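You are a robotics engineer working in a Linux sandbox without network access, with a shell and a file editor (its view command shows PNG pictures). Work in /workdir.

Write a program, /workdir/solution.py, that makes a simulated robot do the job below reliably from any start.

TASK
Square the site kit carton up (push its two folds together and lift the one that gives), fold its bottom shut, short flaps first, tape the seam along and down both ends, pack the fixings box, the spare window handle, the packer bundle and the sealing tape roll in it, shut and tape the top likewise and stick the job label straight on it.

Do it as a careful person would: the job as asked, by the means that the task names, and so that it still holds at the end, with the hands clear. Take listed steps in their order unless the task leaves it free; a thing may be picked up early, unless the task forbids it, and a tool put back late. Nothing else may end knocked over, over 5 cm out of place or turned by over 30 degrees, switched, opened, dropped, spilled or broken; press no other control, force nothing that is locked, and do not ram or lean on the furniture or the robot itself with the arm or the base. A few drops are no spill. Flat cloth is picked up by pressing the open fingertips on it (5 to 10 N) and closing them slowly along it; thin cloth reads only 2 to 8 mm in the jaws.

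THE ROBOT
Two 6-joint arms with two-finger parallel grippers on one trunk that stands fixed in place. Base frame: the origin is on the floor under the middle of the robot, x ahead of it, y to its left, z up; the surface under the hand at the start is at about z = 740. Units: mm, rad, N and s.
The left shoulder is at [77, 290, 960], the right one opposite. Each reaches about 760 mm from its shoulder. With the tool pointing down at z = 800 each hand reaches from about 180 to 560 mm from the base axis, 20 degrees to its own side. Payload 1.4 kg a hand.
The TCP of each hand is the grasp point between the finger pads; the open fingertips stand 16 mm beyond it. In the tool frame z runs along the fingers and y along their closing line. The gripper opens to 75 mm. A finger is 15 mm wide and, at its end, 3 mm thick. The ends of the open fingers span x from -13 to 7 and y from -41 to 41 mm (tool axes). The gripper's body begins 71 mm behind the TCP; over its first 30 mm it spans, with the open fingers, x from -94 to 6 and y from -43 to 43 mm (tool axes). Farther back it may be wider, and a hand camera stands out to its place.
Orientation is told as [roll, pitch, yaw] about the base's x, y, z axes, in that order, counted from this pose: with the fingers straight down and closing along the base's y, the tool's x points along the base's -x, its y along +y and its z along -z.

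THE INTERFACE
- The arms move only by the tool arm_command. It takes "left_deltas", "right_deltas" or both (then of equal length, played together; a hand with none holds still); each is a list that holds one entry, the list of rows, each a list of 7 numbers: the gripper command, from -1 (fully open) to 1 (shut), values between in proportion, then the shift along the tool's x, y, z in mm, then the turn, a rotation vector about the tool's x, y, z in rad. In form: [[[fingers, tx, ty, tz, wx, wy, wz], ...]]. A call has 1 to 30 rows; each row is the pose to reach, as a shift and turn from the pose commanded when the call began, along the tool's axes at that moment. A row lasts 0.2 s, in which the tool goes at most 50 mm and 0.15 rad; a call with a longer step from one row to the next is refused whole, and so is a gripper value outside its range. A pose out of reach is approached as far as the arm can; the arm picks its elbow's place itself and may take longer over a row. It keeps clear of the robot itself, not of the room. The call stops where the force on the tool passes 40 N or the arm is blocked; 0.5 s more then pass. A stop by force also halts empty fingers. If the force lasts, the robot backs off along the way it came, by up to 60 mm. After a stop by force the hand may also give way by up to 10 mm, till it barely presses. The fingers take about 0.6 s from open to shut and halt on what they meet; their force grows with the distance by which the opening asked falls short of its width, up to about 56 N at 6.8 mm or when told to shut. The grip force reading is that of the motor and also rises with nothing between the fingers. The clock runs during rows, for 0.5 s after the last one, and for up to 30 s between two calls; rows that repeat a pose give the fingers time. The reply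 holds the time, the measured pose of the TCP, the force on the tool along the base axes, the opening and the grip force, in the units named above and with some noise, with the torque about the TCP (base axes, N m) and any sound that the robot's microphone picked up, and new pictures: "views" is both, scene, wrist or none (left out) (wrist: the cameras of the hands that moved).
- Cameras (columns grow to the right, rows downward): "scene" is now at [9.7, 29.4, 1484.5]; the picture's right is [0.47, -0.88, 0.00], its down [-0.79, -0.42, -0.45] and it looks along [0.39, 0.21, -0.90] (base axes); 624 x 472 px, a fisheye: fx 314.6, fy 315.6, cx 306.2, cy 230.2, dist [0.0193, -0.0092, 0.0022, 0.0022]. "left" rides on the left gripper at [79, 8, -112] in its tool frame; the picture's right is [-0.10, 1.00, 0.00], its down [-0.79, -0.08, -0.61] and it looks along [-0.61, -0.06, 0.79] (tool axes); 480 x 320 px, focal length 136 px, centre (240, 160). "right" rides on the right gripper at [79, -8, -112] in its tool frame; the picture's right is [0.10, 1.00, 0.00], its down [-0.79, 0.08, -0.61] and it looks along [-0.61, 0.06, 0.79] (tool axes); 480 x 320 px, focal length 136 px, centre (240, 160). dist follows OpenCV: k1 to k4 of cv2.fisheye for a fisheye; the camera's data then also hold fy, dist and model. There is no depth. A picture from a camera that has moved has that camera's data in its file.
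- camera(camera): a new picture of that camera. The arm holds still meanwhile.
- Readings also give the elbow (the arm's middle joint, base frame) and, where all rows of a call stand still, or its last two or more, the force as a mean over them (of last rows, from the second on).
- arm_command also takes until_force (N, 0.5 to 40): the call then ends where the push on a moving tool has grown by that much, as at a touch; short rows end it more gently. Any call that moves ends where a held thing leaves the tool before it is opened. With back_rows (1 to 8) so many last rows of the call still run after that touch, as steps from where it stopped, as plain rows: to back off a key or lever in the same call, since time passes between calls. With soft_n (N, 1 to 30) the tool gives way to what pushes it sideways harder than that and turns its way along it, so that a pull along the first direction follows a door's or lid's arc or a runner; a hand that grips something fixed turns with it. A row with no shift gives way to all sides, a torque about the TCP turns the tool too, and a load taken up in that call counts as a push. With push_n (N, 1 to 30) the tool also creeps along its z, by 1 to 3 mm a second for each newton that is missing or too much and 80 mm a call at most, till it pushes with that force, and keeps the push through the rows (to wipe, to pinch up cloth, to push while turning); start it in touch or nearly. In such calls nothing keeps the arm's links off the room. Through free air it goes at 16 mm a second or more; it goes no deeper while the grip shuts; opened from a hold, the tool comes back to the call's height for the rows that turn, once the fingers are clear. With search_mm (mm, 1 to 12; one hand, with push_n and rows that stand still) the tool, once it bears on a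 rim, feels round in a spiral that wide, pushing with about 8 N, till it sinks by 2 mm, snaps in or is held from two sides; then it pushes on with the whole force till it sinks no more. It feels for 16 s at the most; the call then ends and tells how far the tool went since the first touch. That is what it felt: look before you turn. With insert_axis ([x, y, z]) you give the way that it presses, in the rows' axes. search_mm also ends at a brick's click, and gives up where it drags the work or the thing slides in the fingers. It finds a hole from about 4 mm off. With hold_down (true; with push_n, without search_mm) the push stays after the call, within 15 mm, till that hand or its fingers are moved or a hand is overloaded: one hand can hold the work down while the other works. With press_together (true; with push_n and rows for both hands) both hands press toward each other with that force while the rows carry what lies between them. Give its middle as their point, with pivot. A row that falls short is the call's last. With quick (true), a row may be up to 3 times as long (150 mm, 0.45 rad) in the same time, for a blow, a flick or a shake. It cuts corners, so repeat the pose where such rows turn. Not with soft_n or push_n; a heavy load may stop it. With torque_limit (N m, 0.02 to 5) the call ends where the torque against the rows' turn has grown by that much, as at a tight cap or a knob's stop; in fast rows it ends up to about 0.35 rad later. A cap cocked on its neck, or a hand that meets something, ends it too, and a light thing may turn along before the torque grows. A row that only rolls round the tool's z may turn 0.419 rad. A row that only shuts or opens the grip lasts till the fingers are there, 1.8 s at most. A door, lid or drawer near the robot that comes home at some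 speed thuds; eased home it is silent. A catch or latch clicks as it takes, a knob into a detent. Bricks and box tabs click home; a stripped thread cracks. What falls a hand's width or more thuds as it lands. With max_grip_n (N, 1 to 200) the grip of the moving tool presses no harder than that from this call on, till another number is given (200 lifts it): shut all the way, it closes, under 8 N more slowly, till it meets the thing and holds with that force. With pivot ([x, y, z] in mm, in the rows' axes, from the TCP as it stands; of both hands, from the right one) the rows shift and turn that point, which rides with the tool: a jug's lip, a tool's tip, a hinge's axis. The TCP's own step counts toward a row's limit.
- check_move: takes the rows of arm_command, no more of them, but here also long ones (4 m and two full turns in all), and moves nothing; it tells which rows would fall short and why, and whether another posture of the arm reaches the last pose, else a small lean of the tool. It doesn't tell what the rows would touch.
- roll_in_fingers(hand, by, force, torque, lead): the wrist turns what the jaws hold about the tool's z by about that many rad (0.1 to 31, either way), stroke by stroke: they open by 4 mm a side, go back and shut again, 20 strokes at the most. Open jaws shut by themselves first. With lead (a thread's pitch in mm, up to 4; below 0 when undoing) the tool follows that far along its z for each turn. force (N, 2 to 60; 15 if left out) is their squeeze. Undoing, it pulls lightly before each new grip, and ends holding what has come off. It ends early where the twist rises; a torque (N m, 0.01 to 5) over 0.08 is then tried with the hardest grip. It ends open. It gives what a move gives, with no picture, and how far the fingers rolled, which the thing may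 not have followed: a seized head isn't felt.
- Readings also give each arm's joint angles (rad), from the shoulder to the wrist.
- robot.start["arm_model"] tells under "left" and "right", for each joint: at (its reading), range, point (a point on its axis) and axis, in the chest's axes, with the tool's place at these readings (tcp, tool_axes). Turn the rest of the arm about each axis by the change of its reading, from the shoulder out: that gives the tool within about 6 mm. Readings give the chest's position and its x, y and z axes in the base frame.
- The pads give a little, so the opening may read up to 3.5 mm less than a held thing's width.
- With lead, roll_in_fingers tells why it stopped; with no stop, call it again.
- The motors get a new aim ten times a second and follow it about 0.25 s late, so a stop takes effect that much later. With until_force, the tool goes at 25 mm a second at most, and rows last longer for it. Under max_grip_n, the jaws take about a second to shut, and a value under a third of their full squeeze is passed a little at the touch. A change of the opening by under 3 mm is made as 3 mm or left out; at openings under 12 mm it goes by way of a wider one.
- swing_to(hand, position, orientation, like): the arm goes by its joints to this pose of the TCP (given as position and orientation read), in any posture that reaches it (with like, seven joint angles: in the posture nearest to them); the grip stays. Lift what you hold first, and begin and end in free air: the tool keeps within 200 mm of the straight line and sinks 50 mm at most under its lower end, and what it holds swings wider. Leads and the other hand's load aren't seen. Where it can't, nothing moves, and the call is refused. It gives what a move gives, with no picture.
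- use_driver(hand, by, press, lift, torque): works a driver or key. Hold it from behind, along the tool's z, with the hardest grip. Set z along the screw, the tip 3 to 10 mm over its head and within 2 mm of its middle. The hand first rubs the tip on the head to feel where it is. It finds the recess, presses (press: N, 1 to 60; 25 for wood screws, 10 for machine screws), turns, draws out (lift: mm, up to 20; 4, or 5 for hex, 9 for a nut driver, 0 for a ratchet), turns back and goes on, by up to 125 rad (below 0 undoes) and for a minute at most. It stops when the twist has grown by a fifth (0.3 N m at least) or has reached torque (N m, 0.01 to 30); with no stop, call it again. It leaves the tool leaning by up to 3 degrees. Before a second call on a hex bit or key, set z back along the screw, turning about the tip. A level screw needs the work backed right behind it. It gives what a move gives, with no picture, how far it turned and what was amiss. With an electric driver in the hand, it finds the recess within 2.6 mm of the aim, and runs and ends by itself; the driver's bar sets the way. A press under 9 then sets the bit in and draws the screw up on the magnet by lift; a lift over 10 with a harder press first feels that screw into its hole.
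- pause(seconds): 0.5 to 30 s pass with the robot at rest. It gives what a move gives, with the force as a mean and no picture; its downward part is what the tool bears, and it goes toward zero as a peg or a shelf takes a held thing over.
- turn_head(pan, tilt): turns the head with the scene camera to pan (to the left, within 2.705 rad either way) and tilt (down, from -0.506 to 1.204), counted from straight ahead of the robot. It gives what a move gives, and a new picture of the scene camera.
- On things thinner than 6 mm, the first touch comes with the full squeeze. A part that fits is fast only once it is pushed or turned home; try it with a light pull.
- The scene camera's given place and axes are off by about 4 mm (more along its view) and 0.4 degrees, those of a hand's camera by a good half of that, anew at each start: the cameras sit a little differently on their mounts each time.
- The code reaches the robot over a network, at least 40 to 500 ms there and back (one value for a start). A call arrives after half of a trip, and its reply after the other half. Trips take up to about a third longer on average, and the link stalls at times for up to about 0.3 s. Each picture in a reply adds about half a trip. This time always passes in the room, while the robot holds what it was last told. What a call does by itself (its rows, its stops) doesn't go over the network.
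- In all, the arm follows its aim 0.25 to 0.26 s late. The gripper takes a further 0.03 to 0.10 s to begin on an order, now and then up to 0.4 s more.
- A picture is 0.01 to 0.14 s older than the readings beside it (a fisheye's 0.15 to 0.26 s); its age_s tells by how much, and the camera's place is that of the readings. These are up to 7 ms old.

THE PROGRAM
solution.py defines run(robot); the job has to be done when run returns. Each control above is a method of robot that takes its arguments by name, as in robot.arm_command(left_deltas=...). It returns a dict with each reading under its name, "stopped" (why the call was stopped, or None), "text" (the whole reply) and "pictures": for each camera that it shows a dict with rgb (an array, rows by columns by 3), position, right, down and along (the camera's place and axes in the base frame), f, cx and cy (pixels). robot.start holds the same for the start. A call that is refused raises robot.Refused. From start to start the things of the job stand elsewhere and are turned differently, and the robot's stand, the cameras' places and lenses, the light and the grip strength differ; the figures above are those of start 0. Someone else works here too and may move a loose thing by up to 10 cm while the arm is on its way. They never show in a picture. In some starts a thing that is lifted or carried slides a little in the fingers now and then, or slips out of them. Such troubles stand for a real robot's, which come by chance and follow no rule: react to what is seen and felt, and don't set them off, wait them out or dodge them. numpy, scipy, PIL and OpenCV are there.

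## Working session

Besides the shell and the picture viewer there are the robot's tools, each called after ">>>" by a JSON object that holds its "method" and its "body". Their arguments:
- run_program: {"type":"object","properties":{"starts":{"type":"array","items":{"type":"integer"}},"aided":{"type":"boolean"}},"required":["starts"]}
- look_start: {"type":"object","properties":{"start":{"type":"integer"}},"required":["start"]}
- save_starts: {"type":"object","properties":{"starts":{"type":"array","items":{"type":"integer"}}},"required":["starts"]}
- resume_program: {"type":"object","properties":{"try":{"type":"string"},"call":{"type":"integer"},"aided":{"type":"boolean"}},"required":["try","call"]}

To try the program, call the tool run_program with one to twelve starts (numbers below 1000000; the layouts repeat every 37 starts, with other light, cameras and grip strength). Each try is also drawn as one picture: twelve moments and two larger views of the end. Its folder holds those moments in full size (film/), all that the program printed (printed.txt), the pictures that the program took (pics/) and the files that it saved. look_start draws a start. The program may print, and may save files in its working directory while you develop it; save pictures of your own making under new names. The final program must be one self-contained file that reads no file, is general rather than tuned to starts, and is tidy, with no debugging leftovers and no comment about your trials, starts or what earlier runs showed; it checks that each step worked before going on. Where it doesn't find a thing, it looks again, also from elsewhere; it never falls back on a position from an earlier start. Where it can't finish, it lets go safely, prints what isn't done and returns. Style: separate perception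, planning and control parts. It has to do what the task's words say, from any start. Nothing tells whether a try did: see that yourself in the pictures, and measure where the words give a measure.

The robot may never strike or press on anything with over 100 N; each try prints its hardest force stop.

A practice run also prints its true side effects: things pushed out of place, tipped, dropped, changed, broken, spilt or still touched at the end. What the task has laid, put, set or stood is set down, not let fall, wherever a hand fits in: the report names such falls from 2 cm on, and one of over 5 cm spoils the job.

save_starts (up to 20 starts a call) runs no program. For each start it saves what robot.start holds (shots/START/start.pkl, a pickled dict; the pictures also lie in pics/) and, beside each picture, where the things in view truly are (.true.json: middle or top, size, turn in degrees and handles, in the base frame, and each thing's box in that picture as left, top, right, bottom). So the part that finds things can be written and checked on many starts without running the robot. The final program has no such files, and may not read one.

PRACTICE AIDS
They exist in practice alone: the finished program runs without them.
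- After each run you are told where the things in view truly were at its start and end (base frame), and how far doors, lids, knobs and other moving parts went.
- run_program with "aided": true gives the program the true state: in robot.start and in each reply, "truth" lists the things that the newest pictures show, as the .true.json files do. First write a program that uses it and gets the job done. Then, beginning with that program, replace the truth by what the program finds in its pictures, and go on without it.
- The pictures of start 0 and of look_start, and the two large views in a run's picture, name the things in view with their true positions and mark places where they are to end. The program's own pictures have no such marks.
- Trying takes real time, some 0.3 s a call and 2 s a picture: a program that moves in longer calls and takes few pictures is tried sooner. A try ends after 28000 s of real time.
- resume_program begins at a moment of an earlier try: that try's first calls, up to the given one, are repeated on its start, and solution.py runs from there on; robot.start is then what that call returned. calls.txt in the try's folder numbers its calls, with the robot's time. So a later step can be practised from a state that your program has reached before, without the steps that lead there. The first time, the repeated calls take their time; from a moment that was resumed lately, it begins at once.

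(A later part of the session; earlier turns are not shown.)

```bash
cd /workdir && cat prog/65_skills.py
```

```text
class Skills:
    """The motions that touch things. Each begins with the hands at its first aims, in free air."""

    def __init__(self, arms):
        self.arms = arms

    def miss(self, paths):
        """How far the worse hand is from the end of its path."""
        return max(np.linalg.norm(self.arms.reached(hand, path[-1]) - path[-1].point)
                   for hand, path in paths.items())

    def follow(self, paths, step=6.0, stay=0):
        self.arms.move(step, 0.06, stay, **paths)
        note('follow',{h:(self.arms.reached(h,p[-1])-p[-1].point).round().tolist() for h,p in paths.items()})
        return self.miss(paths)

    def holds(self, hand):
        return self.arms.asked[hand] == 0 and self.arms.opening(hand) > 9

    def grip(self, hand, thing, grasp):
        arms, grip, pose = self.arms, GRIPS[thing.kind], compose(thing.frame, grasp)
        for height, tries in ((50, 1), (43, 1), (36, 1), (22, 1), (10, 1), (0, 2)):
            over = arms.settle(hand, Aim(above(pose, height)), tries, tries - 1.0, step=8)[2] - pose.p[2] - height
            expect(height > 10 or over < 11, f"the fingers land on the {thing.kind.name}")
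        arms.fingers(grip.force, **{hand: 0.0})
        note('grip',thing.kind.name,arms.opening(hand),arms.pose(hand).p-pose.p)
        expect(self.holds(hand) and arms.opening(hand) < grip.width + 12 + 10 * lean_of(grasp),
               f"the {thing.kind.name} is not in the jaws")
        arms.load[hand] = Load(grip.weight, balance_point(thing.kind, grasp), carried(thing, grasp))

    def lift(self, hand, height):
        pose = self.arms.pose(hand)
        self.arms.move(6.0, stay=1, **{hand: [Aim(raised(pose, 15))]})
        self.arms.move(12.0, stay=1, **{hand: [Aim(above(pose, height))]})

    def slide(self, hand, thing, grasp, spot):
        """Moves a gripped thing along the bench, which bears half of its weight."""
        arms = self.arms
        arms.load[hand] = arms.load[hand]._replace(weight=arms.load[hand].weight / 2)
        path = [Aim(compose(pose_of(between(thing.spot, spot, share)), grasp)) for share in np.linspace(0, 1, 9)]
        self.follow({hand: path}, 8, 1)
        arms.settle(hand, path[-1], 6, 4.0, UP)
        arms.load[hand] = NOTHING
        arms.trim[hand] = np.zeros(3)
        arms.move(4.0, stay=1, **{hand: [Aim(arms.pose(hand))]})
        arms.fingers(**{hand: jaws_for(thing.kind, grasp)})
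        arms.move(10.0, **{hand: [Aim(above(arms.pose(hand), HOVER))]})

    def lower(self, hand, pose, height):
        """Lowers a held thing to a pose and hands its weight over. Gives how far it stays above."""
        arms, load = self.arms, self.arms.load[hand]
        arms.settle(hand, Aim(above(pose, height)), 3)
        arms.trim[hand][2] = 0.0
        arms.settle(hand, Aim(raised(pose, 12)), 2, step=10, against=UP)
        arms.load[hand] = load._replace(weight=0.0)
        for down in (1, 3, 6):
            over = arms.settle(hand, Aim(pose, -down * UP), 1, step=4)[2] - pose.p[2]
            if over < 3:
                break
        arms.load[hand] = load
        return over

    def set_down(self, hand, pose, height, aside=(0, 0, 0)):
        """From a height above the pose, and a step aside each time that something is in the way."""
        arms = self.arms
        for n, leeway in enumerate((14, 14, 44)):
            place = Pose(pose.p + n * np.array(aside), pose.R)
            if self.lower(hand, place, height) < leeway:
                break
            note('caught',arms.pose(hand).p-pose.p)
        else:
            arms.move(10.0, **{hand: [Aim(above(place, height))]})
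            raise Trouble(f"what the {hand} hand holds does not go down")
        note('set',arms.opening(hand),arms.pose(hand).p-pose.p)
        arms.fingers(**{hand: arms.opening(hand) + (8 if height > HOVER else 18)})
        arms.load[hand] = NOTHING
        arms.move(10.0, **{hand: [Aim(above(place, height))]})

    def drag(self, drag):
        def paths(spots, up=0.0, down=0.0):
            return {press.hand: [pressing_on(press, spot, up, down) for spot in spots] for press in drag.presses}

        start, down = drag.thing.spot, 11.0 if drag.thing.kind is GUN else 7.0 if is_flat(drag.thing) else 4.0
        self.follow(paths([start], 6))
        self.follow(paths([start], 0, down), stay=1)
        self.follow(paths([between(start, drag.spot, share) for share in np.linspace(0, 1, 9)], 0, down), 8)
        for _ in range(2):
            for hand, (aim,) in paths([drag.spot]).items():
                self.arms.trim[hand] += np.clip(aim.point - self.arms.reached(hand, aim), -15, 15) * (1, 1, 0)
            self.follow(paths([drag.spot], 0, down), stay=1)
        self.arms.trim = {hand: np.zeros(3) for hand in SIDE}
        self.follow(paths([drag.spot], 0, down))
        self.follow(paths([drag.spot], 40), 10)

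    def push_folds_together(self, frame):
        """Gives the places, in the flat carton's frame, where the fingertips meet its folds."""
        def tips():
            return {hand: seen_from(frame, Pose(self.arms.tip(hand), frame.R)).p for hand in SIDE}

        def at(places, out, push, down):
            return {hand: [at_fold(hand, frame, places[hand] - SIDE[hand] * out * X, push, down)] for hand in SIDE}

        self.follow(at({hand: fold + 2 * UP for hand, fold in FLAT_FOLDS.items()}, 18, 0, 3), 8)
        self.follow(at({hand: FLAT_FOLDS[hand] + tip * UP for hand, tip in tips().items()}, -10, 3, 1.5), 4)
        met = tips()
        note('folds',met)
        expect(abs(met["right"][0] - met["left"][0] - LENGTH - WIDTH - 8) < 22, "the fingertips miss the folds")
        self.follow({hand: [opening_up(hand, frame, met[hand], 0)] for hand in SIDE}, 5)
        return tips()

    def open_up(self, lying):
        """Lifts the fold that gives, and takes it past square because the card springs back.
        Till its new creases give way the carton rises like a plank, and is pushed harder."""
        def through(first, last, harder=0.0):
            self.follow(both(lambda hand, angle: opening_up(hand, frame, starts[hand], angle, harder),
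                             np.linspace(first, last, 2 + int(abs(last - first) / 5))), stay=2 * (last < 70))

        def flat():
            note('span',np.linalg.norm(self.arms.tip("right") - self.arms.tip("left")))
            return np.linalg.norm(self.arms.tip("right") - self.arms.tip("left")) > LENGTH + WIDTH - 22

        frame, angle = lying.frame, lying.angles[0]
        starts = FLAT_FOLDS
        if is_flat(lying):
            starts = self.push_folds_together(frame)
            through(0, 60)
            angle = 60
            for harder in (3, 7, 11, 15, 19):
                if not flat():
                    break
                through(68, 68, harder)
            if flat():
                through(60, 0)
                raise Trouble("the carton stays flat")
        through(angle, 100)
        through(100, 143)
        self.arms.wait(8)
        back = [opening_up("right", frame, starts["right"], angle) for angle in (130, 110, 100)]
        self.follow({"right": back[:2] + [Aim(raised(back[2].pose, 55))]}, 10)

    def reach_flap(self, hand, before, at):
        for aim in (before, at):
            self.arms.settle(hand, Aim(aim.pose), 3)

    def pinch_flap(self, hand):
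        self.arms.fingers(25.0, **{hand: 0.0})
        note('pinch',self.arms.opening(hand))
        expect(1 < self.arms.opening(hand) < 15, "the flap is not in the jaws")

    def crease(self, crease, carton, start):
        def path(angles, down):
            return {crease.hand: [creasing(crease, carton, angle, 0, down) for angle in angles]}

        self.reach_flap(crease.hand, creasing(crease, carton, start, 50), creasing(crease, carton, start))
        self.pinch_flap(crease.hand)
        self.follow(path([start], 6), 4, 1)
        self.follow(path(np.linspace(start, CREASED, 9), 6), 4, 5)
        self.follow(path(np.linspace(CREASED, CREASE_REST, 5), 4), 5)
        self.follow(path([CREASE_REST], 0), 5)
        self.arms.fingers(**{crease.hand: 40.0})
        self.follow({crease.hand: [creasing(crease, carton, CREASE_REST, 60)]}, 8)

    def move_by_the_flap(self, hold):
        """Slanted jaws would break the flap's crease, so they first lift it into line with them."""
        def path(first, last, count):
            return {"left": [by_the_flap(hold, share, 0, CARTON_WEIGHT * np.clip(min(10 * share - 2, 8 - 10 * share), 0, 1))
                             for share in np.linspace(first, last, count)]}

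        arms, in_line = self.arms, 0.0
        self.reach_flap("left", by_the_flap(hold, 0, 50), by_the_flap(hold, 0))
        for lifted in range(7, hold.slant - 8, 7):
            arms.fingers(25.0, left=10 + 0.7 * (hold.slant + 7 - lifted))
            arms.trim["left"][2] = max(arms.trim["left"][2], 6)
            in_line = np.interp(lifted, 90 - np.array(TIPPED[1]), TIPPED[0])
            arms.settle("left", by_the_flap(hold, in_line), 3, 5.0)
            note('cage',lifted,arms.opening('left'),arms.pose('left').p-by_the_flap(hold,in_line).pose.p)
        self.pinch_flap("left")
        arms.trim["left"] /= 2
        self.follow(path(in_line, 1, 21), 8, 2)
        self.arms.fingers(left=40.0)
        self.follow({"left": [by_the_flap(hold, 1, 60)]}, 8)

    def shift(self, hold):
        """Takes the carton between the fingertips and sets it down where the hold ends."""
        def spread():
            return np.linalg.norm(self.arms.tip("left") - self.arms.tip("right")) - 2 * hold.half

        self.follow(both(lambda hand, force: swinging(hand, hold, 0, force), (0, SQUEEZE)), 5, 1)
        for first, last in ((0, 0.3), (0.3, 0.7), (0.7, 1)):
            note('spread',spread())
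            expect(abs(spread()) < 25, "the carton is not between the fingertips")
            self.follow(both(lambda hand, share: swinging(hand, hold, share, SQUEEZE),
                             np.linspace(first, last, 7)), 8, 2 * (last > 0.5))
        self.follow({hand: [swinging(hand, hold, 1), beside(hand, hold, True)] for hand in SIDE})

    def bend_flaps(self, on_flap, carton, angles, seconds):
        """Takes a pair of flaps through some angles, each hand pushing square on its flap and as
        hard as that needs, and keeps them so while the creases set. Tells whether they went all the way."""
        def reached(hand, angle):
            tip = self.arms.reached(hand, on_flap(hand, carton, angle))
            return min(angle + np.arange(-30, 16),
                       key=lambda tried: np.linalg.norm(on_flap(hand, carton, tried).point - tip))

        pushes, bent, back = dict.fromkeys(SIDE, 2.5), dict.fromkeys(SIDE, angles[0]), []
        for angle in angles:
            for _ in range(6):
                self.follow({hand: [on_flap(hand, carton, angle)._replace(
                    force=on_flap(hand, carton, min(bent[hand], angle), pushes[hand]).force)] for hand in SIDE}, 4, 1)
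                for hand in SIDE:
                    bent[hand] = reached(hand, angle)
                    pushes[hand] = np.clip(pushes[hand] + np.clip((angle - bent[hand]) / 7, -1.5, 1.5), 1.5, 10)
                note('bend',angle,np.array(list(pushes.values())),np.array([angle-bent[h] for h in SIDE]))
                if angle - min(bent.values()) < 6:
                    break
            back.insert(0, angle - 10)
            astray = self.miss(both(lambda hand, angle: on_flap(hand, carton, angle), [angle])) > 24
            if astray:
                break
        else:
            self.arms.wait(seconds)
        self.follow(both(lambda hand, angle: on_flap(hand, carton, angle, gap=18),
                         [angle for angle in back if angle > 0.25 * back[0]] or [0]), 8)
        return not astray

    def hold_shut(self, carton, hold):
        """Gives by how much the fingertips end above or below the shut flaps."""
        self.follow({"left": [hold(carton, 20, 4), hold(carton, 0, 18)]}, stay=1)
        return abs(self.arms.reached("left", hold(carton))[2] - hold(carton).point[2])

    def peel_label(self, pinch, frame):
        """Jaws that meet more than the label have caught the feeder's lip, and take it shorter."""
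        arms, hand = self.arms, pinch.hand
        arms.settle(hand, pinching(pinch, frame, *LABEL_PEEL[0], back=35), 3)
        for back in (0, 7, 14):
            arms.fingers(**{hand: 32.0})
            arms.settle(hand, pinching(pinch, frame, *LABEL_PEEL[0], back=back), 3)
            arms.fingers(**{hand: 0.0})
            note('label pinch',arms.opening(hand))
            if arms.opening(hand) < 1.5:
                return self.follow({hand: [pinching(pinch, frame, *way, back=back) for way in LABEL_PEEL]}, 4)
        raise Trouble("the jaws catch the label's feeder")

    def press_label(self, hand, carton, label, x):
        """From above and in one spot, because wiping would drag the carton."""
        self.follow({hand: [on_label(hand, carton, label, x, 22)]}, 10, 1)
        self.follow({hand: [on_label(hand, carton, label, x, 0, 6)]}, stay=2)

    def let_label_go(self, pinch, target):
        self.arms.fingers(**{pinch.hand: 8.0})
        self.follow({pinch.hand: [pinching(pinch, target, *LABEL_LAY[-1], back=55)]}, 3)


class Taping:
    """Runs the gun's roller over a carton. Where its faces are is felt with the gun itself."""

    END, TOP = TO_END + ROLLER_RADIUS, CARD + ROLLER_RADIUS  # where the roller's middle runs
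    PRESS = 7.0
    YIELD = 1.25  # how far the roller reads to be past a wall, in mm for each newton of the push

    def __init__(self, arms, carton):
        self.arms, self.carton = arms, carton
        self.error, self.sunk = np.zeros(3), 0.0

    def aim(self, x, y, z, slope, force=NO_FORCE):
        return with_roller(self.carton, self.error + (x, y, self.TOP + z), slope, force)

    def go(self, x, z, slope, force=NO_FORCE, y=0.0, tries=1):
        aim = self.aim(x, y, z, slope, force)
        here = self.arms.settle("right", aim, tries, 2.0 if tries > 1 else 0.0)
        miss = (here - aim.point) @ rim(self.carton).R
        note('tape',np.array([x,y,z,slope]),force,'miss',rim(self.carton).R.T@(here-aim.point),'F',rim(self.carton).R.T@self.arms.felt('right',here),self.arms.reply.get('heard') or '')
        return miss

    def feel(self, x, z, slope, way, y=0.0, gap=20.0):
        """Finds the face that the roller should meet at a place, coming along a way."""
        start, R = np.array([x, y, z]) - gap * way, rim(self.carton).R
        self.go(start[0], start[2], slope, y=start[1], tries=3)
        met = self.arms.feel("right", self.aim(*start, slope), R @ way, gap + 25)
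        error = (met - self.aim(x, y, z, slope).point) @ R @ way
        note('felt',way,error)
        self.error += error * way

    def lean(self, x, z, slope, way, forces):
        for force in forces:
            self.go(x, z, slope, force * way)

    def find_carton(self, boxes):
        slope, side = slope_at_side(self.carton), -TO_SIDE - ROLLER[2]
        self.arms.travel("right", (self.aim(80, side - 30, 20, slope) if slope else self.aim(85, 0, 45, 85)).pose, boxes)
        if slope:
            self.feel(80, -40, slope, Y, side, 25)
            self.error -= 2 * Y
            self.go(80, -40, slope, y=side - 20)
            self.go(80, 30, slope, y=side - 20)
        self.feel(85, 0, 85, -UP)
        self.go(85, 15, 85)
        self.go(self.END + 25, 15, 85)
        self.feel(self.END, -60, 88, -X, gap=25)

    def up_the_far_end(self):
        for press in (self.PRESS, self.PRESS + 2):
            self.arms.heard = ""
            self.lean(self.END, -60, 88, -X, (2, 4.5, press))
            for z in (-50, -40, -32, -25, -20):
                miss = self.go(self.END, z, 88, -press * X)
            self.error[0] += miss[0] + self.YIELD * press
            self.go(self.END, -20, 88, -3 * X)
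            if "rip" in self.arms.heard:
                return
            self.go(self.END, -20, 88)
            self.go(self.END + 12, -60, 88, tries=2)
        raise Trouble("the tape does not take hold")

    def over_the_far_edge(self):
        """The roller has to bear close to the edge, and starts again farther in if it runs off."""
        def bears(x, press):
            ahead, _, up = self.go(x, 0, 85, press * np.array([-0.06, 0, -1]))
            return x + ahead < self.END - 13 and up > -8

        self.go(self.END + 4, 4, 86)
        for x in self.END - np.array([22, 27, 33]):
            self.go(x, 4, 85, tries=4)
            if all(bears(x, press) for press in (2, 4, 5.5, self.PRESS)):
                return self.along_the_seam((36, 50))
            self.arms.trim["right"] = np.zeros(3)
            self.go(self.END + 6, 0, 85)
            self.go(self.END + 6, 14, 85)
        raise Trouble("the roller runs off the carton's edge")

    def along_the_seam(self, distances=(70, 95, 120, 145, 170, 195, 209, 218, 225)):
        """Gives how far the roller has dropped over the near edge, if it got there early."""
        sunk = []
        for x in self.END - np.array(distances):
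            sunk.append(self.go(x, 0, seam_slope(x), -self.PRESS * UP)[2])
            if x < 50 - self.END and sunk[-1] < sunk[-2] - 10:
                self.sunk = sunk[-2]
                return sunk[-2] - sunk[-1]
        self.sunk = sunk[-1]
        return 0.0

    def down_the_near_end(self, dropped):
        slope, first = seam_slope(-self.END), -np.clip(dropped, 20, 40)
        self.error[2] += self.sunk
        if not dropped:
            self.lean(self.END - 225, 0, slope, -UP, (3, 0))
            self.go(-self.END - 11, 2, slope)
        self.feel(-self.END, first, slope, X)
        self.lean(-self.END, first - 1, slope, X, (1.5, 3, 5, self.PRESS))
        for z in np.linspace(first, -60, 5)[1:]:
            self.go(-self.END, z, slope, self.PRESS * X)

    def cut(self):
        """Tilts the blade into the tape."""
        self.arms.heard = ""
        for slope in range(48, 74, 5):
            self.go(-self.END, -60, slope, 5 * X)
            if "snap" in self.arms.heard:
                break
        self.lean(-self.END, -60, slope, X, (2, 0))
        self.go(-self.END - 30, -50, 50)
        with contextlib.suppress(Trouble):
            self.go(-self.END - 30, -50, 50, y=-70)
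        return "snap" in self.arms.heard
```

```bash
cd /workdir && cat prog/70_job.py
```

```text
# --------------------------------------------------------------------------------------
# The job
# --------------------------------------------------------------------------------------

Held = namedtuple("Held", "thing grasp")  # the thing as it lay before it was picked up


class Workshop:
    """Keeps track of the things, and handles them: it looks, plans, moves and checks."""

    def __init__(self, robot):
        self.arms = Arms(robot)
        self.eyes = Eyes(robot, self.arms)
        self.skills = Skills(self.arms)
        self.bench = None
        self.things = {}  # what lies or stands on the bench, by name
        self.held = {}  # by hand
        self.maybe = []  # what else the carton may have become
        self.lost = []  # things that have slipped or been moved, and are yet to be found
        self.doubted = None  # what last seemed moved; if a clear view finds it unmoved, that counts
        self.homes = {}  # where each thing was first picked up, by name
        self.shunned = []  # spots of the carton at which the present step has kept going wrong
        self.packed = []

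    @property
    def plan(self):
        return Planner(self.bench, self.things, self.shunned)

    def others(self, *names):
        return [thing for name, thing in self.things.items() if name not in names]

    def boxes(self, *names):
        return boxes_of(self.others(*names)) + bench_top()

    def seek(self, expected, picture, anywhere=False):
        """Finds a thing: as it should be, near there, in other shapes, anywhere on the bench, and
        with the head turned. The farther it has to go, the less it asks of the fit."""
        def tries():
            if not anywhere:
                yield 0.78, find(picture, expected, others, 0)
                yield 0.76, find(picture, shapes, others, 130, kind in GRIPS)
            for pan, enough in ((None, 0.62), (0.3, 0.5), (-0.6, 0.5)):
                yield enough, find(self.eyes.head(pan) if pan else picture, middle, others, 660, True)

        kind, best = expected[0].kind, Choice(0.0, None)
        shapes = expected if anywhere else expected + reshaped(expected[-1])
        others = self.others(kind.name)
        middle = [thing.moved(thing.spot._replace(x=self.bench.spot.x - 80, y=self.bench.spot.y))
                  for thing in shapes]
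        for enough, found in tries():
            best = found if found.merit > best.merit + 0.05 else best
            if best.merit >= enough - 0.15 * (kind in GRIPS):
                break
        return best.option_or(f"the {kind.name} is not seen")

    def survey(self):
        for hand in SIDE:
            self.arms.swing(hand, resting(hand))
        self.bench = self.eyes.find_bench()
        picture = self.eyes.head()
        back = Thing(LEAFLET, self.bench.spot._replace(x=self.bench.spot.x + BENCH_DEPTH / 3))
        self.things[LEAFLET.name] = search(picture, back, [], 250, LEAFLET.yaws)[0]
        for kind in (LYING, GUN, FEEDER, *CONTENTS):
            unplaced = Thing(kind, self.bench.spot, (2.0,) if kind is LYING else ())
            self.things[kind.name] = self.seek([unplaced], picture, anywhere=True)
        if slots_favour(picture, self.things["carton"]) < 0:
            self.things["carton"] = turned_round(self.things["carton"])

    def calibrate(self):
        for hand in SIDE:
            sightings = []
            for pose in viewpoints(hand):
                self.arms.travel(hand, pose, self.boxes())
                sightings.append(self.eyes.sighting(hand))
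            self.arms.rest(self.boxes())
            calibration, fit = fit_hand(hand, sightings, [self.bench, *self.others()])
            note('cal',hand,fit.support,fit.points,fit.values[:6]*1000,fit.values[6:9])
            expect(fit.support > 0.4, f"the {hand} hand's pictures do not agree with the head's")
            self.arms.calibration[hand] = calibration

    def look(self, name="carton"):
        """Finds one thing for sure and the others as far as they show, with the arms out of sight."""
        self.arms.rest(self.boxes())
        picture = self.eyes.head()
        expected = [self.things["carton"], *self.maybe]
        carton = self.seek(expected, picture)
        if carton.kind is LYING and (is_flat(carton) or is_square(carton)) and all(
                abs(wrap(carton.spot.yaw - thing.spot.yaw)) > 90 for thing in expected):
            carton = turned_round(carton)
        self.things["carton"], self.maybe = carton, []
        while self.lost:
            self.find_again(self.lost[-1], picture)
            self.lost.pop()
        for thing in self.others("carton", LEAFLET.name):
            others = self.others(thing.kind.name)
            found, fit = refine([picture], thing, others)
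            if thing.kind.name == name:
                found = self.seek([thing], picture)
            elif fit.points < 30 or fit.support < 0.6:
                found = fit.points >= 30 and find(picture, [thing], others, 130, True).option
            self.things[thing.kind.name] = found or thing
        note('look',[(n[:4],np.array(t.spot).round().tolist()) for n,t in self.things.items()])
        return self.things[name]

    def find_again(self, thing, picture):
        """A thing that was lost over the open carton and doesn't lie beside it is in it."""
        carton = self.things["carton"]
        if carton.kind is UPRIGHT and thing.kind in CONTENTS and gap_on_bench(*(
                each.boxes()[0] for each in (carton, thing))) < 0:
            beside = find(picture, [thing], self.others(thing.kind.name), 220, True)
            if beside.merit < 0.65:
                self.packed.append(thing.kind)
                return
        self.things[thing.kind.name] = self.seek([thing], picture)

    def confirm(self, thing, hand=None):
        """Checks that a thing has not been moved while the hands came. With a hand's camera,
        it gives the thing as that hand has to meet it."""
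        others = self.others(thing.kind.name)
        if hand:
            found, fit = refine([self.eyes.wrist(hand)], thing, others)
            note('confirm',thing.kind.name,hand,np.array(found.spot)-thing.spot,fit.support,fit.points)
            if fits(fit) and apart(found.spot, thing.spot) < 18:
                return found
        cleared = self.doubted and self.doubted.kind is thing.kind and near(self.doubted.spot, thing.spot, 3, 2)
        if not cleared and (has_moved(self.eyes.head(), thing, others)
                            or hand and fit.support < 0.3 and fit.points > 30):
            self.doubted = thing
            if thing.kind.name != "carton":
                self.lost.append(thing)
            raise Trouble(f"the {thing.kind.name} has been moved")
        return thing

    def track(self, carton, leeway=0.0):
        """Where the carton is that the hands hold shut, if it is seen to have slid by over a leeway."""
        picture, shut = self.eyes.head(), [carton._replace(angles=SHUT)]
        found = first_good((find(picture, shut, self.others("carton"), radius) for radius in (0, 50)), 0.7)
        if found.merit > 0.7 and not near(found.option.spot, carton.spot, leeway, leeway / 3):
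            note('slid',np.array(found.option.spot)-carton.spot)
            self.things["carton"] = carton = carton.moved(found.option.spot)
        return carton

    def approach(self, aims, opening=0.0):
        self.arms.fingers(**dict.fromkeys(aims, opening))
        for hand, aim in aims.items():
            self.arms.travel(hand, aim.pose, self.boxes())

    def take(self, hand, thing, grasp):
        self.approach({hand: Aim(above(compose(thing.frame, grasp), HOVER))}, jaws_for(thing.kind, grasp))
        seen = self.confirm(thing, hand)
        self.homes.setdefault(thing.kind.name, thing.spot)
        self.skills.grip(hand, seen, grasp)
        return seen

    def pick(self, hand, thing, grasp):
        self.held[hand] = Held(self.take(hand, thing, grasp), grasp)
        del self.things[thing.kind.name]
        self.skills.lift(hand, HOVER)
        expect(self.skills.holds(hand), f"the {thing.kind.name} has slipped")

    def put(self, hand, target):
        thing, grasp = self.held[hand]
        pose = compose(target, grasp)
        self.arms.travel(hand, above(pose, 45), self.boxes())
        self.skills.set_down(hand, pose, 45)
        self.things[thing.kind.name] = thing.moved(spot_of(target))
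        del self.held[hand]

    def move_thing(self, way):
        """Carries out a drag or a transfer."""
        name = way.thing.kind.name
        if isinstance(way, Drag):
            self.approach({press.hand: pressing_on(press, way.thing.spot, 40) for press in way.presses})
            self.confirm(way.thing)
            self.things[name] = way.thing.moved(way.spot)
            self.maybe = [way.thing] if name == "carton" else []
            self.skills.drag(way)
        elif is_slid(way.thing.kind, way.grasp):
            gun = self.take(way.hand, way.thing, way.grasp)
            self.things[name] = gun.moved(spot_of(way.target))
            self.skills.slide(way.hand, gun, way.grasp, spot_of(way.target))
        else:
            self.pick(way.hand, way.thing, way.grasp)
            self.put(way.hand, way.target)

    def shift(self, choice):
        hold, landed = choice.option_or("no hold is found for the carton")
        note('shift',choice.merit,np.array(landed.spot),hold[-2:])
        carton = self.things["carton"]
        if isinstance(hold, FlapHold):
            self.approach({"left": by_the_flap(hold, 0, 55)}, 44.0)
        else:
            self.approach({hand: beside(hand, hold) for hand in SIDE})
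        self.confirm(carton)
        self.things["carton"], self.maybe = landed, [carton]
        if isinstance(hold, FlapHold):
            self.skills.move_by_the_flap(hold)
        else:
            self.skills.shift(hold)

    def bring(self, spot_for):
        """Carries the standing carton until it is where a planner's method wants it.
        After a near miss it aims off by as much."""
        aimed = None
        for _ in range(5):
            carton = self.look()
            spot = spot_for(self.plan, carton)
            if spot == carton.spot:
                return carton
            if aimed and near(carton.spot, aimed, 20, 7) and near(carton.spot, spot, 20, 7):
                spot = Spot(*np.add(spot, aimed) - carton.spot)
            self.shift(self.plan.carry(carton, spot))
            aimed = self.things["carton"].spot
        raise Trouble("the carton does not get to its place")

    def withdraw(self):
        """Stops pushing, puts back what the hands hold, and takes them clear of wherever the carton may be."""
        self.arms.relax()
        if self.held:
            self.arms.wait(2.5)  # jaws that have lost a thing take a while to shut
        boxes = boxes_of(self.others() + self.maybe)
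        for hand in list(self.held):
            if not self.skills.holds(hand):
                thing, grasp = self.held.pop(hand)
                self.arms.load[hand] = NOTHING
                self.lost.append(thing.moved(spot_of(compose(self.arms.pose(hand), seen_from(grasp, BASE)))))
        for hand in SIDE:
            if hand not in self.held and 1 < self.arms.opening(hand) and self.arms.asked[hand] == 0:
                self.arms.fingers(**{hand: min(self.arms.opening(hand) + 20, WIDE_OPEN)})
                self.arms.load[hand] = NOTHING
            if gap_to_boxes(self.arms.balls(hand), boxes) < 12:
                self.arms.back_off(hand)
        for hand in sorted(SIDE, key=self.held.__contains__):
            if hand in self.held:
                self.put(hand, self.held[hand].thing.frame)
            self.arms.rest(self.boxes() + boxes_of(self.maybe), [hand])


class Job(Workshop):
    """The steps of the job. Each starts from what it sees, so that it can be tried again."""

    def __init__(self, robot):
        super().__init__(robot)
        self.pinch = None  # how the label is held

    def prepare(self):
        self.survey()
        self.calibrate()

    def make_room(self):
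        for _ in range(10):
            self.look()
            way = self.plan.clearing()
            if way is None:
                return
            self.move_thing(way)

    def square(self):
        for _ in range(7):
            lying = self.look()
            spot = self.plan.squaring_spot(lying) if lying.kind is LYING else lying.spot
            if spot != lying.spot:
                self.move_thing(self.plan.drag(lying, spot).option_or("the carton can't be dragged"))
            elif is_square(lying):
                return lying
            else:
                self.approach({hand: before_fold(hand, lying) for hand in SIDE})
                self.confirm(lying)
                self.things["carton"], self.maybe = lying._replace(angles=(90.0,)), [lying]
                self.skills.open_up(lying)
        raise Trouble("the carton does not stay square")

    def turn_bottom_up(self):
        for _ in range(4):
            carton = self.square()
            if carton.kind is UPSIDE_DOWN:
                return
            self.shift(self.plan.stand_up(carton))
        raise Trouble("the carton does not stand up")

    def turn_upright(self):
        for _ in range(7):
            carton = self.look()
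            if carton.kind is UPRIGHT:
                return
            self.shift(self.plan.tip_upright(carton) if carton.kind is ON_END else self.plan.tip_on_end(carton))
        raise Trouble("the carton does not turn over")

    def fold_short_flaps(self):
        carton = self.bring(Planner.folding_spot)
        self.approach({hand: on_short_flap(hand, carton, 0, gap=22) for hand in SIDE})
        carton = self.confirm(carton)
        self.maybe = [carton._replace(angles=(85.0, 85.0, *carton.angles[2:]))]
        angles = np.linspace(0, OVERBEND[carton.kind], 13)
        expect(self.skills.bend_flaps(on_short_flap, carton, angles, 30), "the short flaps do not go down")
        self.things["carton"] = self.maybe.pop()

    def crease(self, carton, side):
        def start():
            return carton.angles[2 if side > 0 else 3]

        crease = self.plan.crease(carton, side).option_or("a long flap is out of reach")
        self.approach({crease.hand: creasing(crease, carton, start(), 55)}, 44.0)
        carton = self.confirm(carton)
        rests = (CREASE_REST, carton.angles[3]) if side > 0 else (carton.angles[2], CREASE_REST)
        self.things["carton"] = carton._replace(angles=(*carton.angles[:2], *rests))
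        self.skills.crease(crease, carton, start())

    def fold_long_flaps(self):
        if min(self.look().angles[:2]) < 70:
            self.fold_short_flaps()
        carton = self.bring(Planner.taping_spot)
        for side in uncreased(carton):
            self.crease(carton, side)
            carton = self.look()
        start = min(carton.angles[2:])
        self.approach({hand: on_long_flap(hand, carton, start, gap=25) for hand in SIDE})
        carton = self.confirm(carton)
        if not self.skills.bend_flaps(on_long_flap, carton, np.linspace(start, 90, 7), 10):
            self.things["carton"] = carton._replace(angles=(60.0, 60.0, *carton.angles[2:]))
            raise Trouble("the long flaps do not go down")
        self.things["carton"] = carton._replace(angles=(88.0, 88.0, LONG_FLAP_REST, LONG_FLAP_REST))

    def lay_gun_to_hand(self):
        for enough in (0.8, 0.5, 0.5, 0.2):
            gun = self.look(GUN.name)
            if self.plan.to_hand(gun) > enough:
                return gun
            self.move_thing(self.plan.gun_to_hand().option_or("the tape gun is out of reach"))
        raise Trouble("the tape gun can't be laid to hand")

    def taped(self):
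        carton = self.look()
        seam, end = tape_share(self.eyes.head(), carton)
        note('taped',seam,end,np.array(carton.angles))
        return min(carton.angles) > 75 and seam > 0.8 and end > 0.5

    def tape(self):
        if not self.taped():
            self.run_the_gun_over()
            self.withdraw()
            expect(self.taped(), "the tape does not lie along the seam and down the end")

    def run_the_gun_over(self):
        if min(self.things["carton"].angles) < 38:
            self.fold_long_flaps()
        self.lay_gun_to_hand()
        carton = self.bring(Planner.taping_spot)
        self.pick("right", self.things[GUN.name], TAPING_GRASP)
        self.approach({"left": astride_seam(carton, 70)}, WIDE_OPEN)
        carton = self.confirm(carton)
        expect(self.skills.hold_shut(carton, astride_seam) < 20, "the flaps do not stay down")
        carton = self.track(carton)
        taping = Taping(self.arms, carton)
        taping.find_carton(self.boxes())
        taping.up_the_far_end()
        taping.over_the_far_edge()
        self.skills.follow({"left": [astride_seam(carton, 0), astride_seam(carton, 35)]})
        self.arms.fingers(left=0.0)
        self.skills.follow({"left": [beside_seam(carton, 45)]}, 12)
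        self.skills.hold_shut(carton, beside_seam)
        taping.carton = carton = self.track(carton, 8)
        taping.down_the_near_end(taping.along_the_seam())
        self.things["carton"], self.maybe = carton._replace(angles=SHUT), [carton]
        expect(taping.cut(), "the tape is not cut")
        self.skills.follow({"left": [beside_seam(carton), beside_seam(carton, 50)]})
        self.arms.rest(self.boxes(), ["left"])

    def pack(self, kind):
        for _ in range(4):
            carton = self.look() if self.packed else self.bring(Planner.packing_spot)
            if kind in self.packed:
                return
            self.look(kind.name)
            way = self.plan.packing(kind)
            if way.target.p[2] == TABLE:
                self.move_thing(way)
                continue
            self.pick(way.hand, way.thing, way.grasp)
            height = OVER_FLAPS - way.target.p[2]
            self.arms.travel(way.hand, above(compose(way.target, way.grasp), height), self.boxes())
            frame, berth = self.confirm(carton).frame, seen_from(carton.frame, way.target)
            self.skills.set_down(way.hand, compose(compose(frame, berth), way.grasp), height,
                                 BERTHS[kind].aside * frame.R[:, 1])
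            del self.held[way.hand]
            self.packed.append(kind)
            return
        raise Trouble(f"the {kind.name} can't be brought into reach")

    def put_gun_back(self):
        for leeway in (28, 34, 38, 42):
            gun = self.look(GUN.name)
            if near(gun.spot, self.homes[GUN.name], leeway, 0.58 * leeway):
                return
            self.move_thing(self.plan.gun_home(self.homes[GUN.name]).option_or("the tape gun's place is out of reach"))
        raise Trouble("the tape gun is not back in its place")

    def take_label(self):
        carton = self.bring(Planner.labelling_spot)
        pinch = self.plan.labelling(carton).option_or("the label is out of reach")
        feeder = self.look(FEEDER.name)
        self.approach({pinch.hand: pinching(pinch, label_frame(feeder), *LABEL_PEEL[0], back=50)}, 32.0)
        frame = label_frame(self.confirm(feeder))
        self.skills.peel_label(pinch, frame)
        self.approach({pinch.hand: pinching(pinch, compose(rim(carton), pinch.place), *LABEL_LAY[0])})
        left_behind = find_label(self.eyes.head(), frame)[1]
        note('feeder',left_behind.support,left_behind.points)
        expect(left_behind.points < 20 or left_behind.support < 0.6, "the label has stayed on its feeder")
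        self.pinch = pinch

    def lay_label(self):
        """The other hand presses the label's far part on before the fingers let its end go."""
        pinch, carton = self.pinch, self.things["carton"]
        if self.arms.asked[pinch.hand] > 0:
            return
        if self.arms.at_rest(pinch.hand):
            carton = self.look()
            self.approach({pinch.hand: pinching(pinch, compose(rim(carton), pinch.place), *LABEL_LAY[0])})
        target, other = compose(rim(self.confirm(carton)), pinch.place), OTHER[pinch.hand]
        for way in LABEL_LAY:
            self.arms.settle(pinch.hand, pinching(pinch, target, *way), 2, step=4)
        self.approach({other: on_label(other, carton, target, 35, 50)})
        self.skills.press_label(other, carton, target, 35)
        self.skills.let_label_go(pinch, target)
        self.skills.follow({other: [on_label(other, carton, target, 35, 50)]})

    def label_on(self, carton):
        target = compose(rim(carton), self.pinch.place)
        label, fit = find_label(self.eyes.head(), target)
        note('label',np.array(label.spot)-spot_of(target),fit.support,fit.points)
        expect(fits(fit), "the label is not seen on the carton")
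        return pose_of(label.spot, target.p[2])

    def press_label_on(self):
        carton, hand = self.look(), OTHER[self.pinch.hand]
        label = self.label_on(carton)
        self.approach({hand: on_label(hand, carton, label, 48, 50)})
        for x in range(48, -49, -16):
            self.skills.press_label(hand, carton, label, x)
            self.skills.follow({hand: [on_label(hand, carton, label, x, 22)]})
        carton = self.look()
        skew = wrap(spot_of(self.label_on(carton)).yaw - carton.spot.yaw, 180)
        if abs(skew) > 6:
            print(f"The label has stuck {abs(skew):.0f} degrees askew.")

    def steps(self):
        shutting = (("fold the {} short flaps", self.fold_short_flaps),
                    ("fold the {} long flaps", self.fold_long_flaps), ("tape the {}", self.tape))
        return [("find the things", self.prepare),
                ("make room", self.make_room),
                ("square the carton up", self.square),
                ("turn its bottom up", self.turn_bottom_up),
                *((what.format("bottom"), step) for what, step in shutting),
                ("turn it upright", self.turn_upright),
                *(("pack the " + kind.name, functools.partial(self.pack, kind)) for kind in CONTENTS),
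                *((what.format("top"), step) for what, step in shutting),
                ("take the label", self.take_label),
                ("lay it on the carton", self.lay_label),
                ("press it on", self.press_label_on),
                ("put the tape gun back", self.put_gun_back)]

    def attempt(self, step, patience=4):
        """Runs a step, and after a trouble takes the hands clear and runs it again, with the carton
        elsewhere if an arm is hindered twice. What has only slipped is picked up again more often."""
        def mentions(pattern):
            return sum(bool(re.search(pattern, trouble)) for trouble in troubles)

        troubles, self.shunned = [], []
        while True:
            try:
                if troubles:
                    self.withdraw()
                return step()
            except (Trouble, self.arms.robot.Refused) as trouble:
                say('TROUBLE',trouble)
                troubles.append(str(trouble))
                if len(troubles) - 0.6 * mentions("left the tool|has slipped") > patience:
                    raise Trouble(troubles[-1]) from None
                if mentions("free way|falls short|blocked|force|reach|no hold|feels nothing") > 1:
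                    self.shunned += [self.things["carton"].spot] if "carton" in self.things else []

    def leave(self):
        """Leaves an unfinished job as tidy as it can be left."""
        for step in (self.withdraw, self.put_gun_back) if GUN.name in self.homes else (self.withdraw,):
            with contextlib.suppress(Trouble):
                self.attempt(step, 1)


def run(robot):
    job = Job(robot)
    steps = job.steps()
    for n, (_, step) in enumerate(steps):
        try:
            job.attempt(step)
        except Trouble as trouble:
            job.leave()
            print(f"Stopped because {trouble}. Not done:", "; ".join(name for name, _ in steps[n:]))
            return
    print("The carton is packed, taped and labelled.")
```

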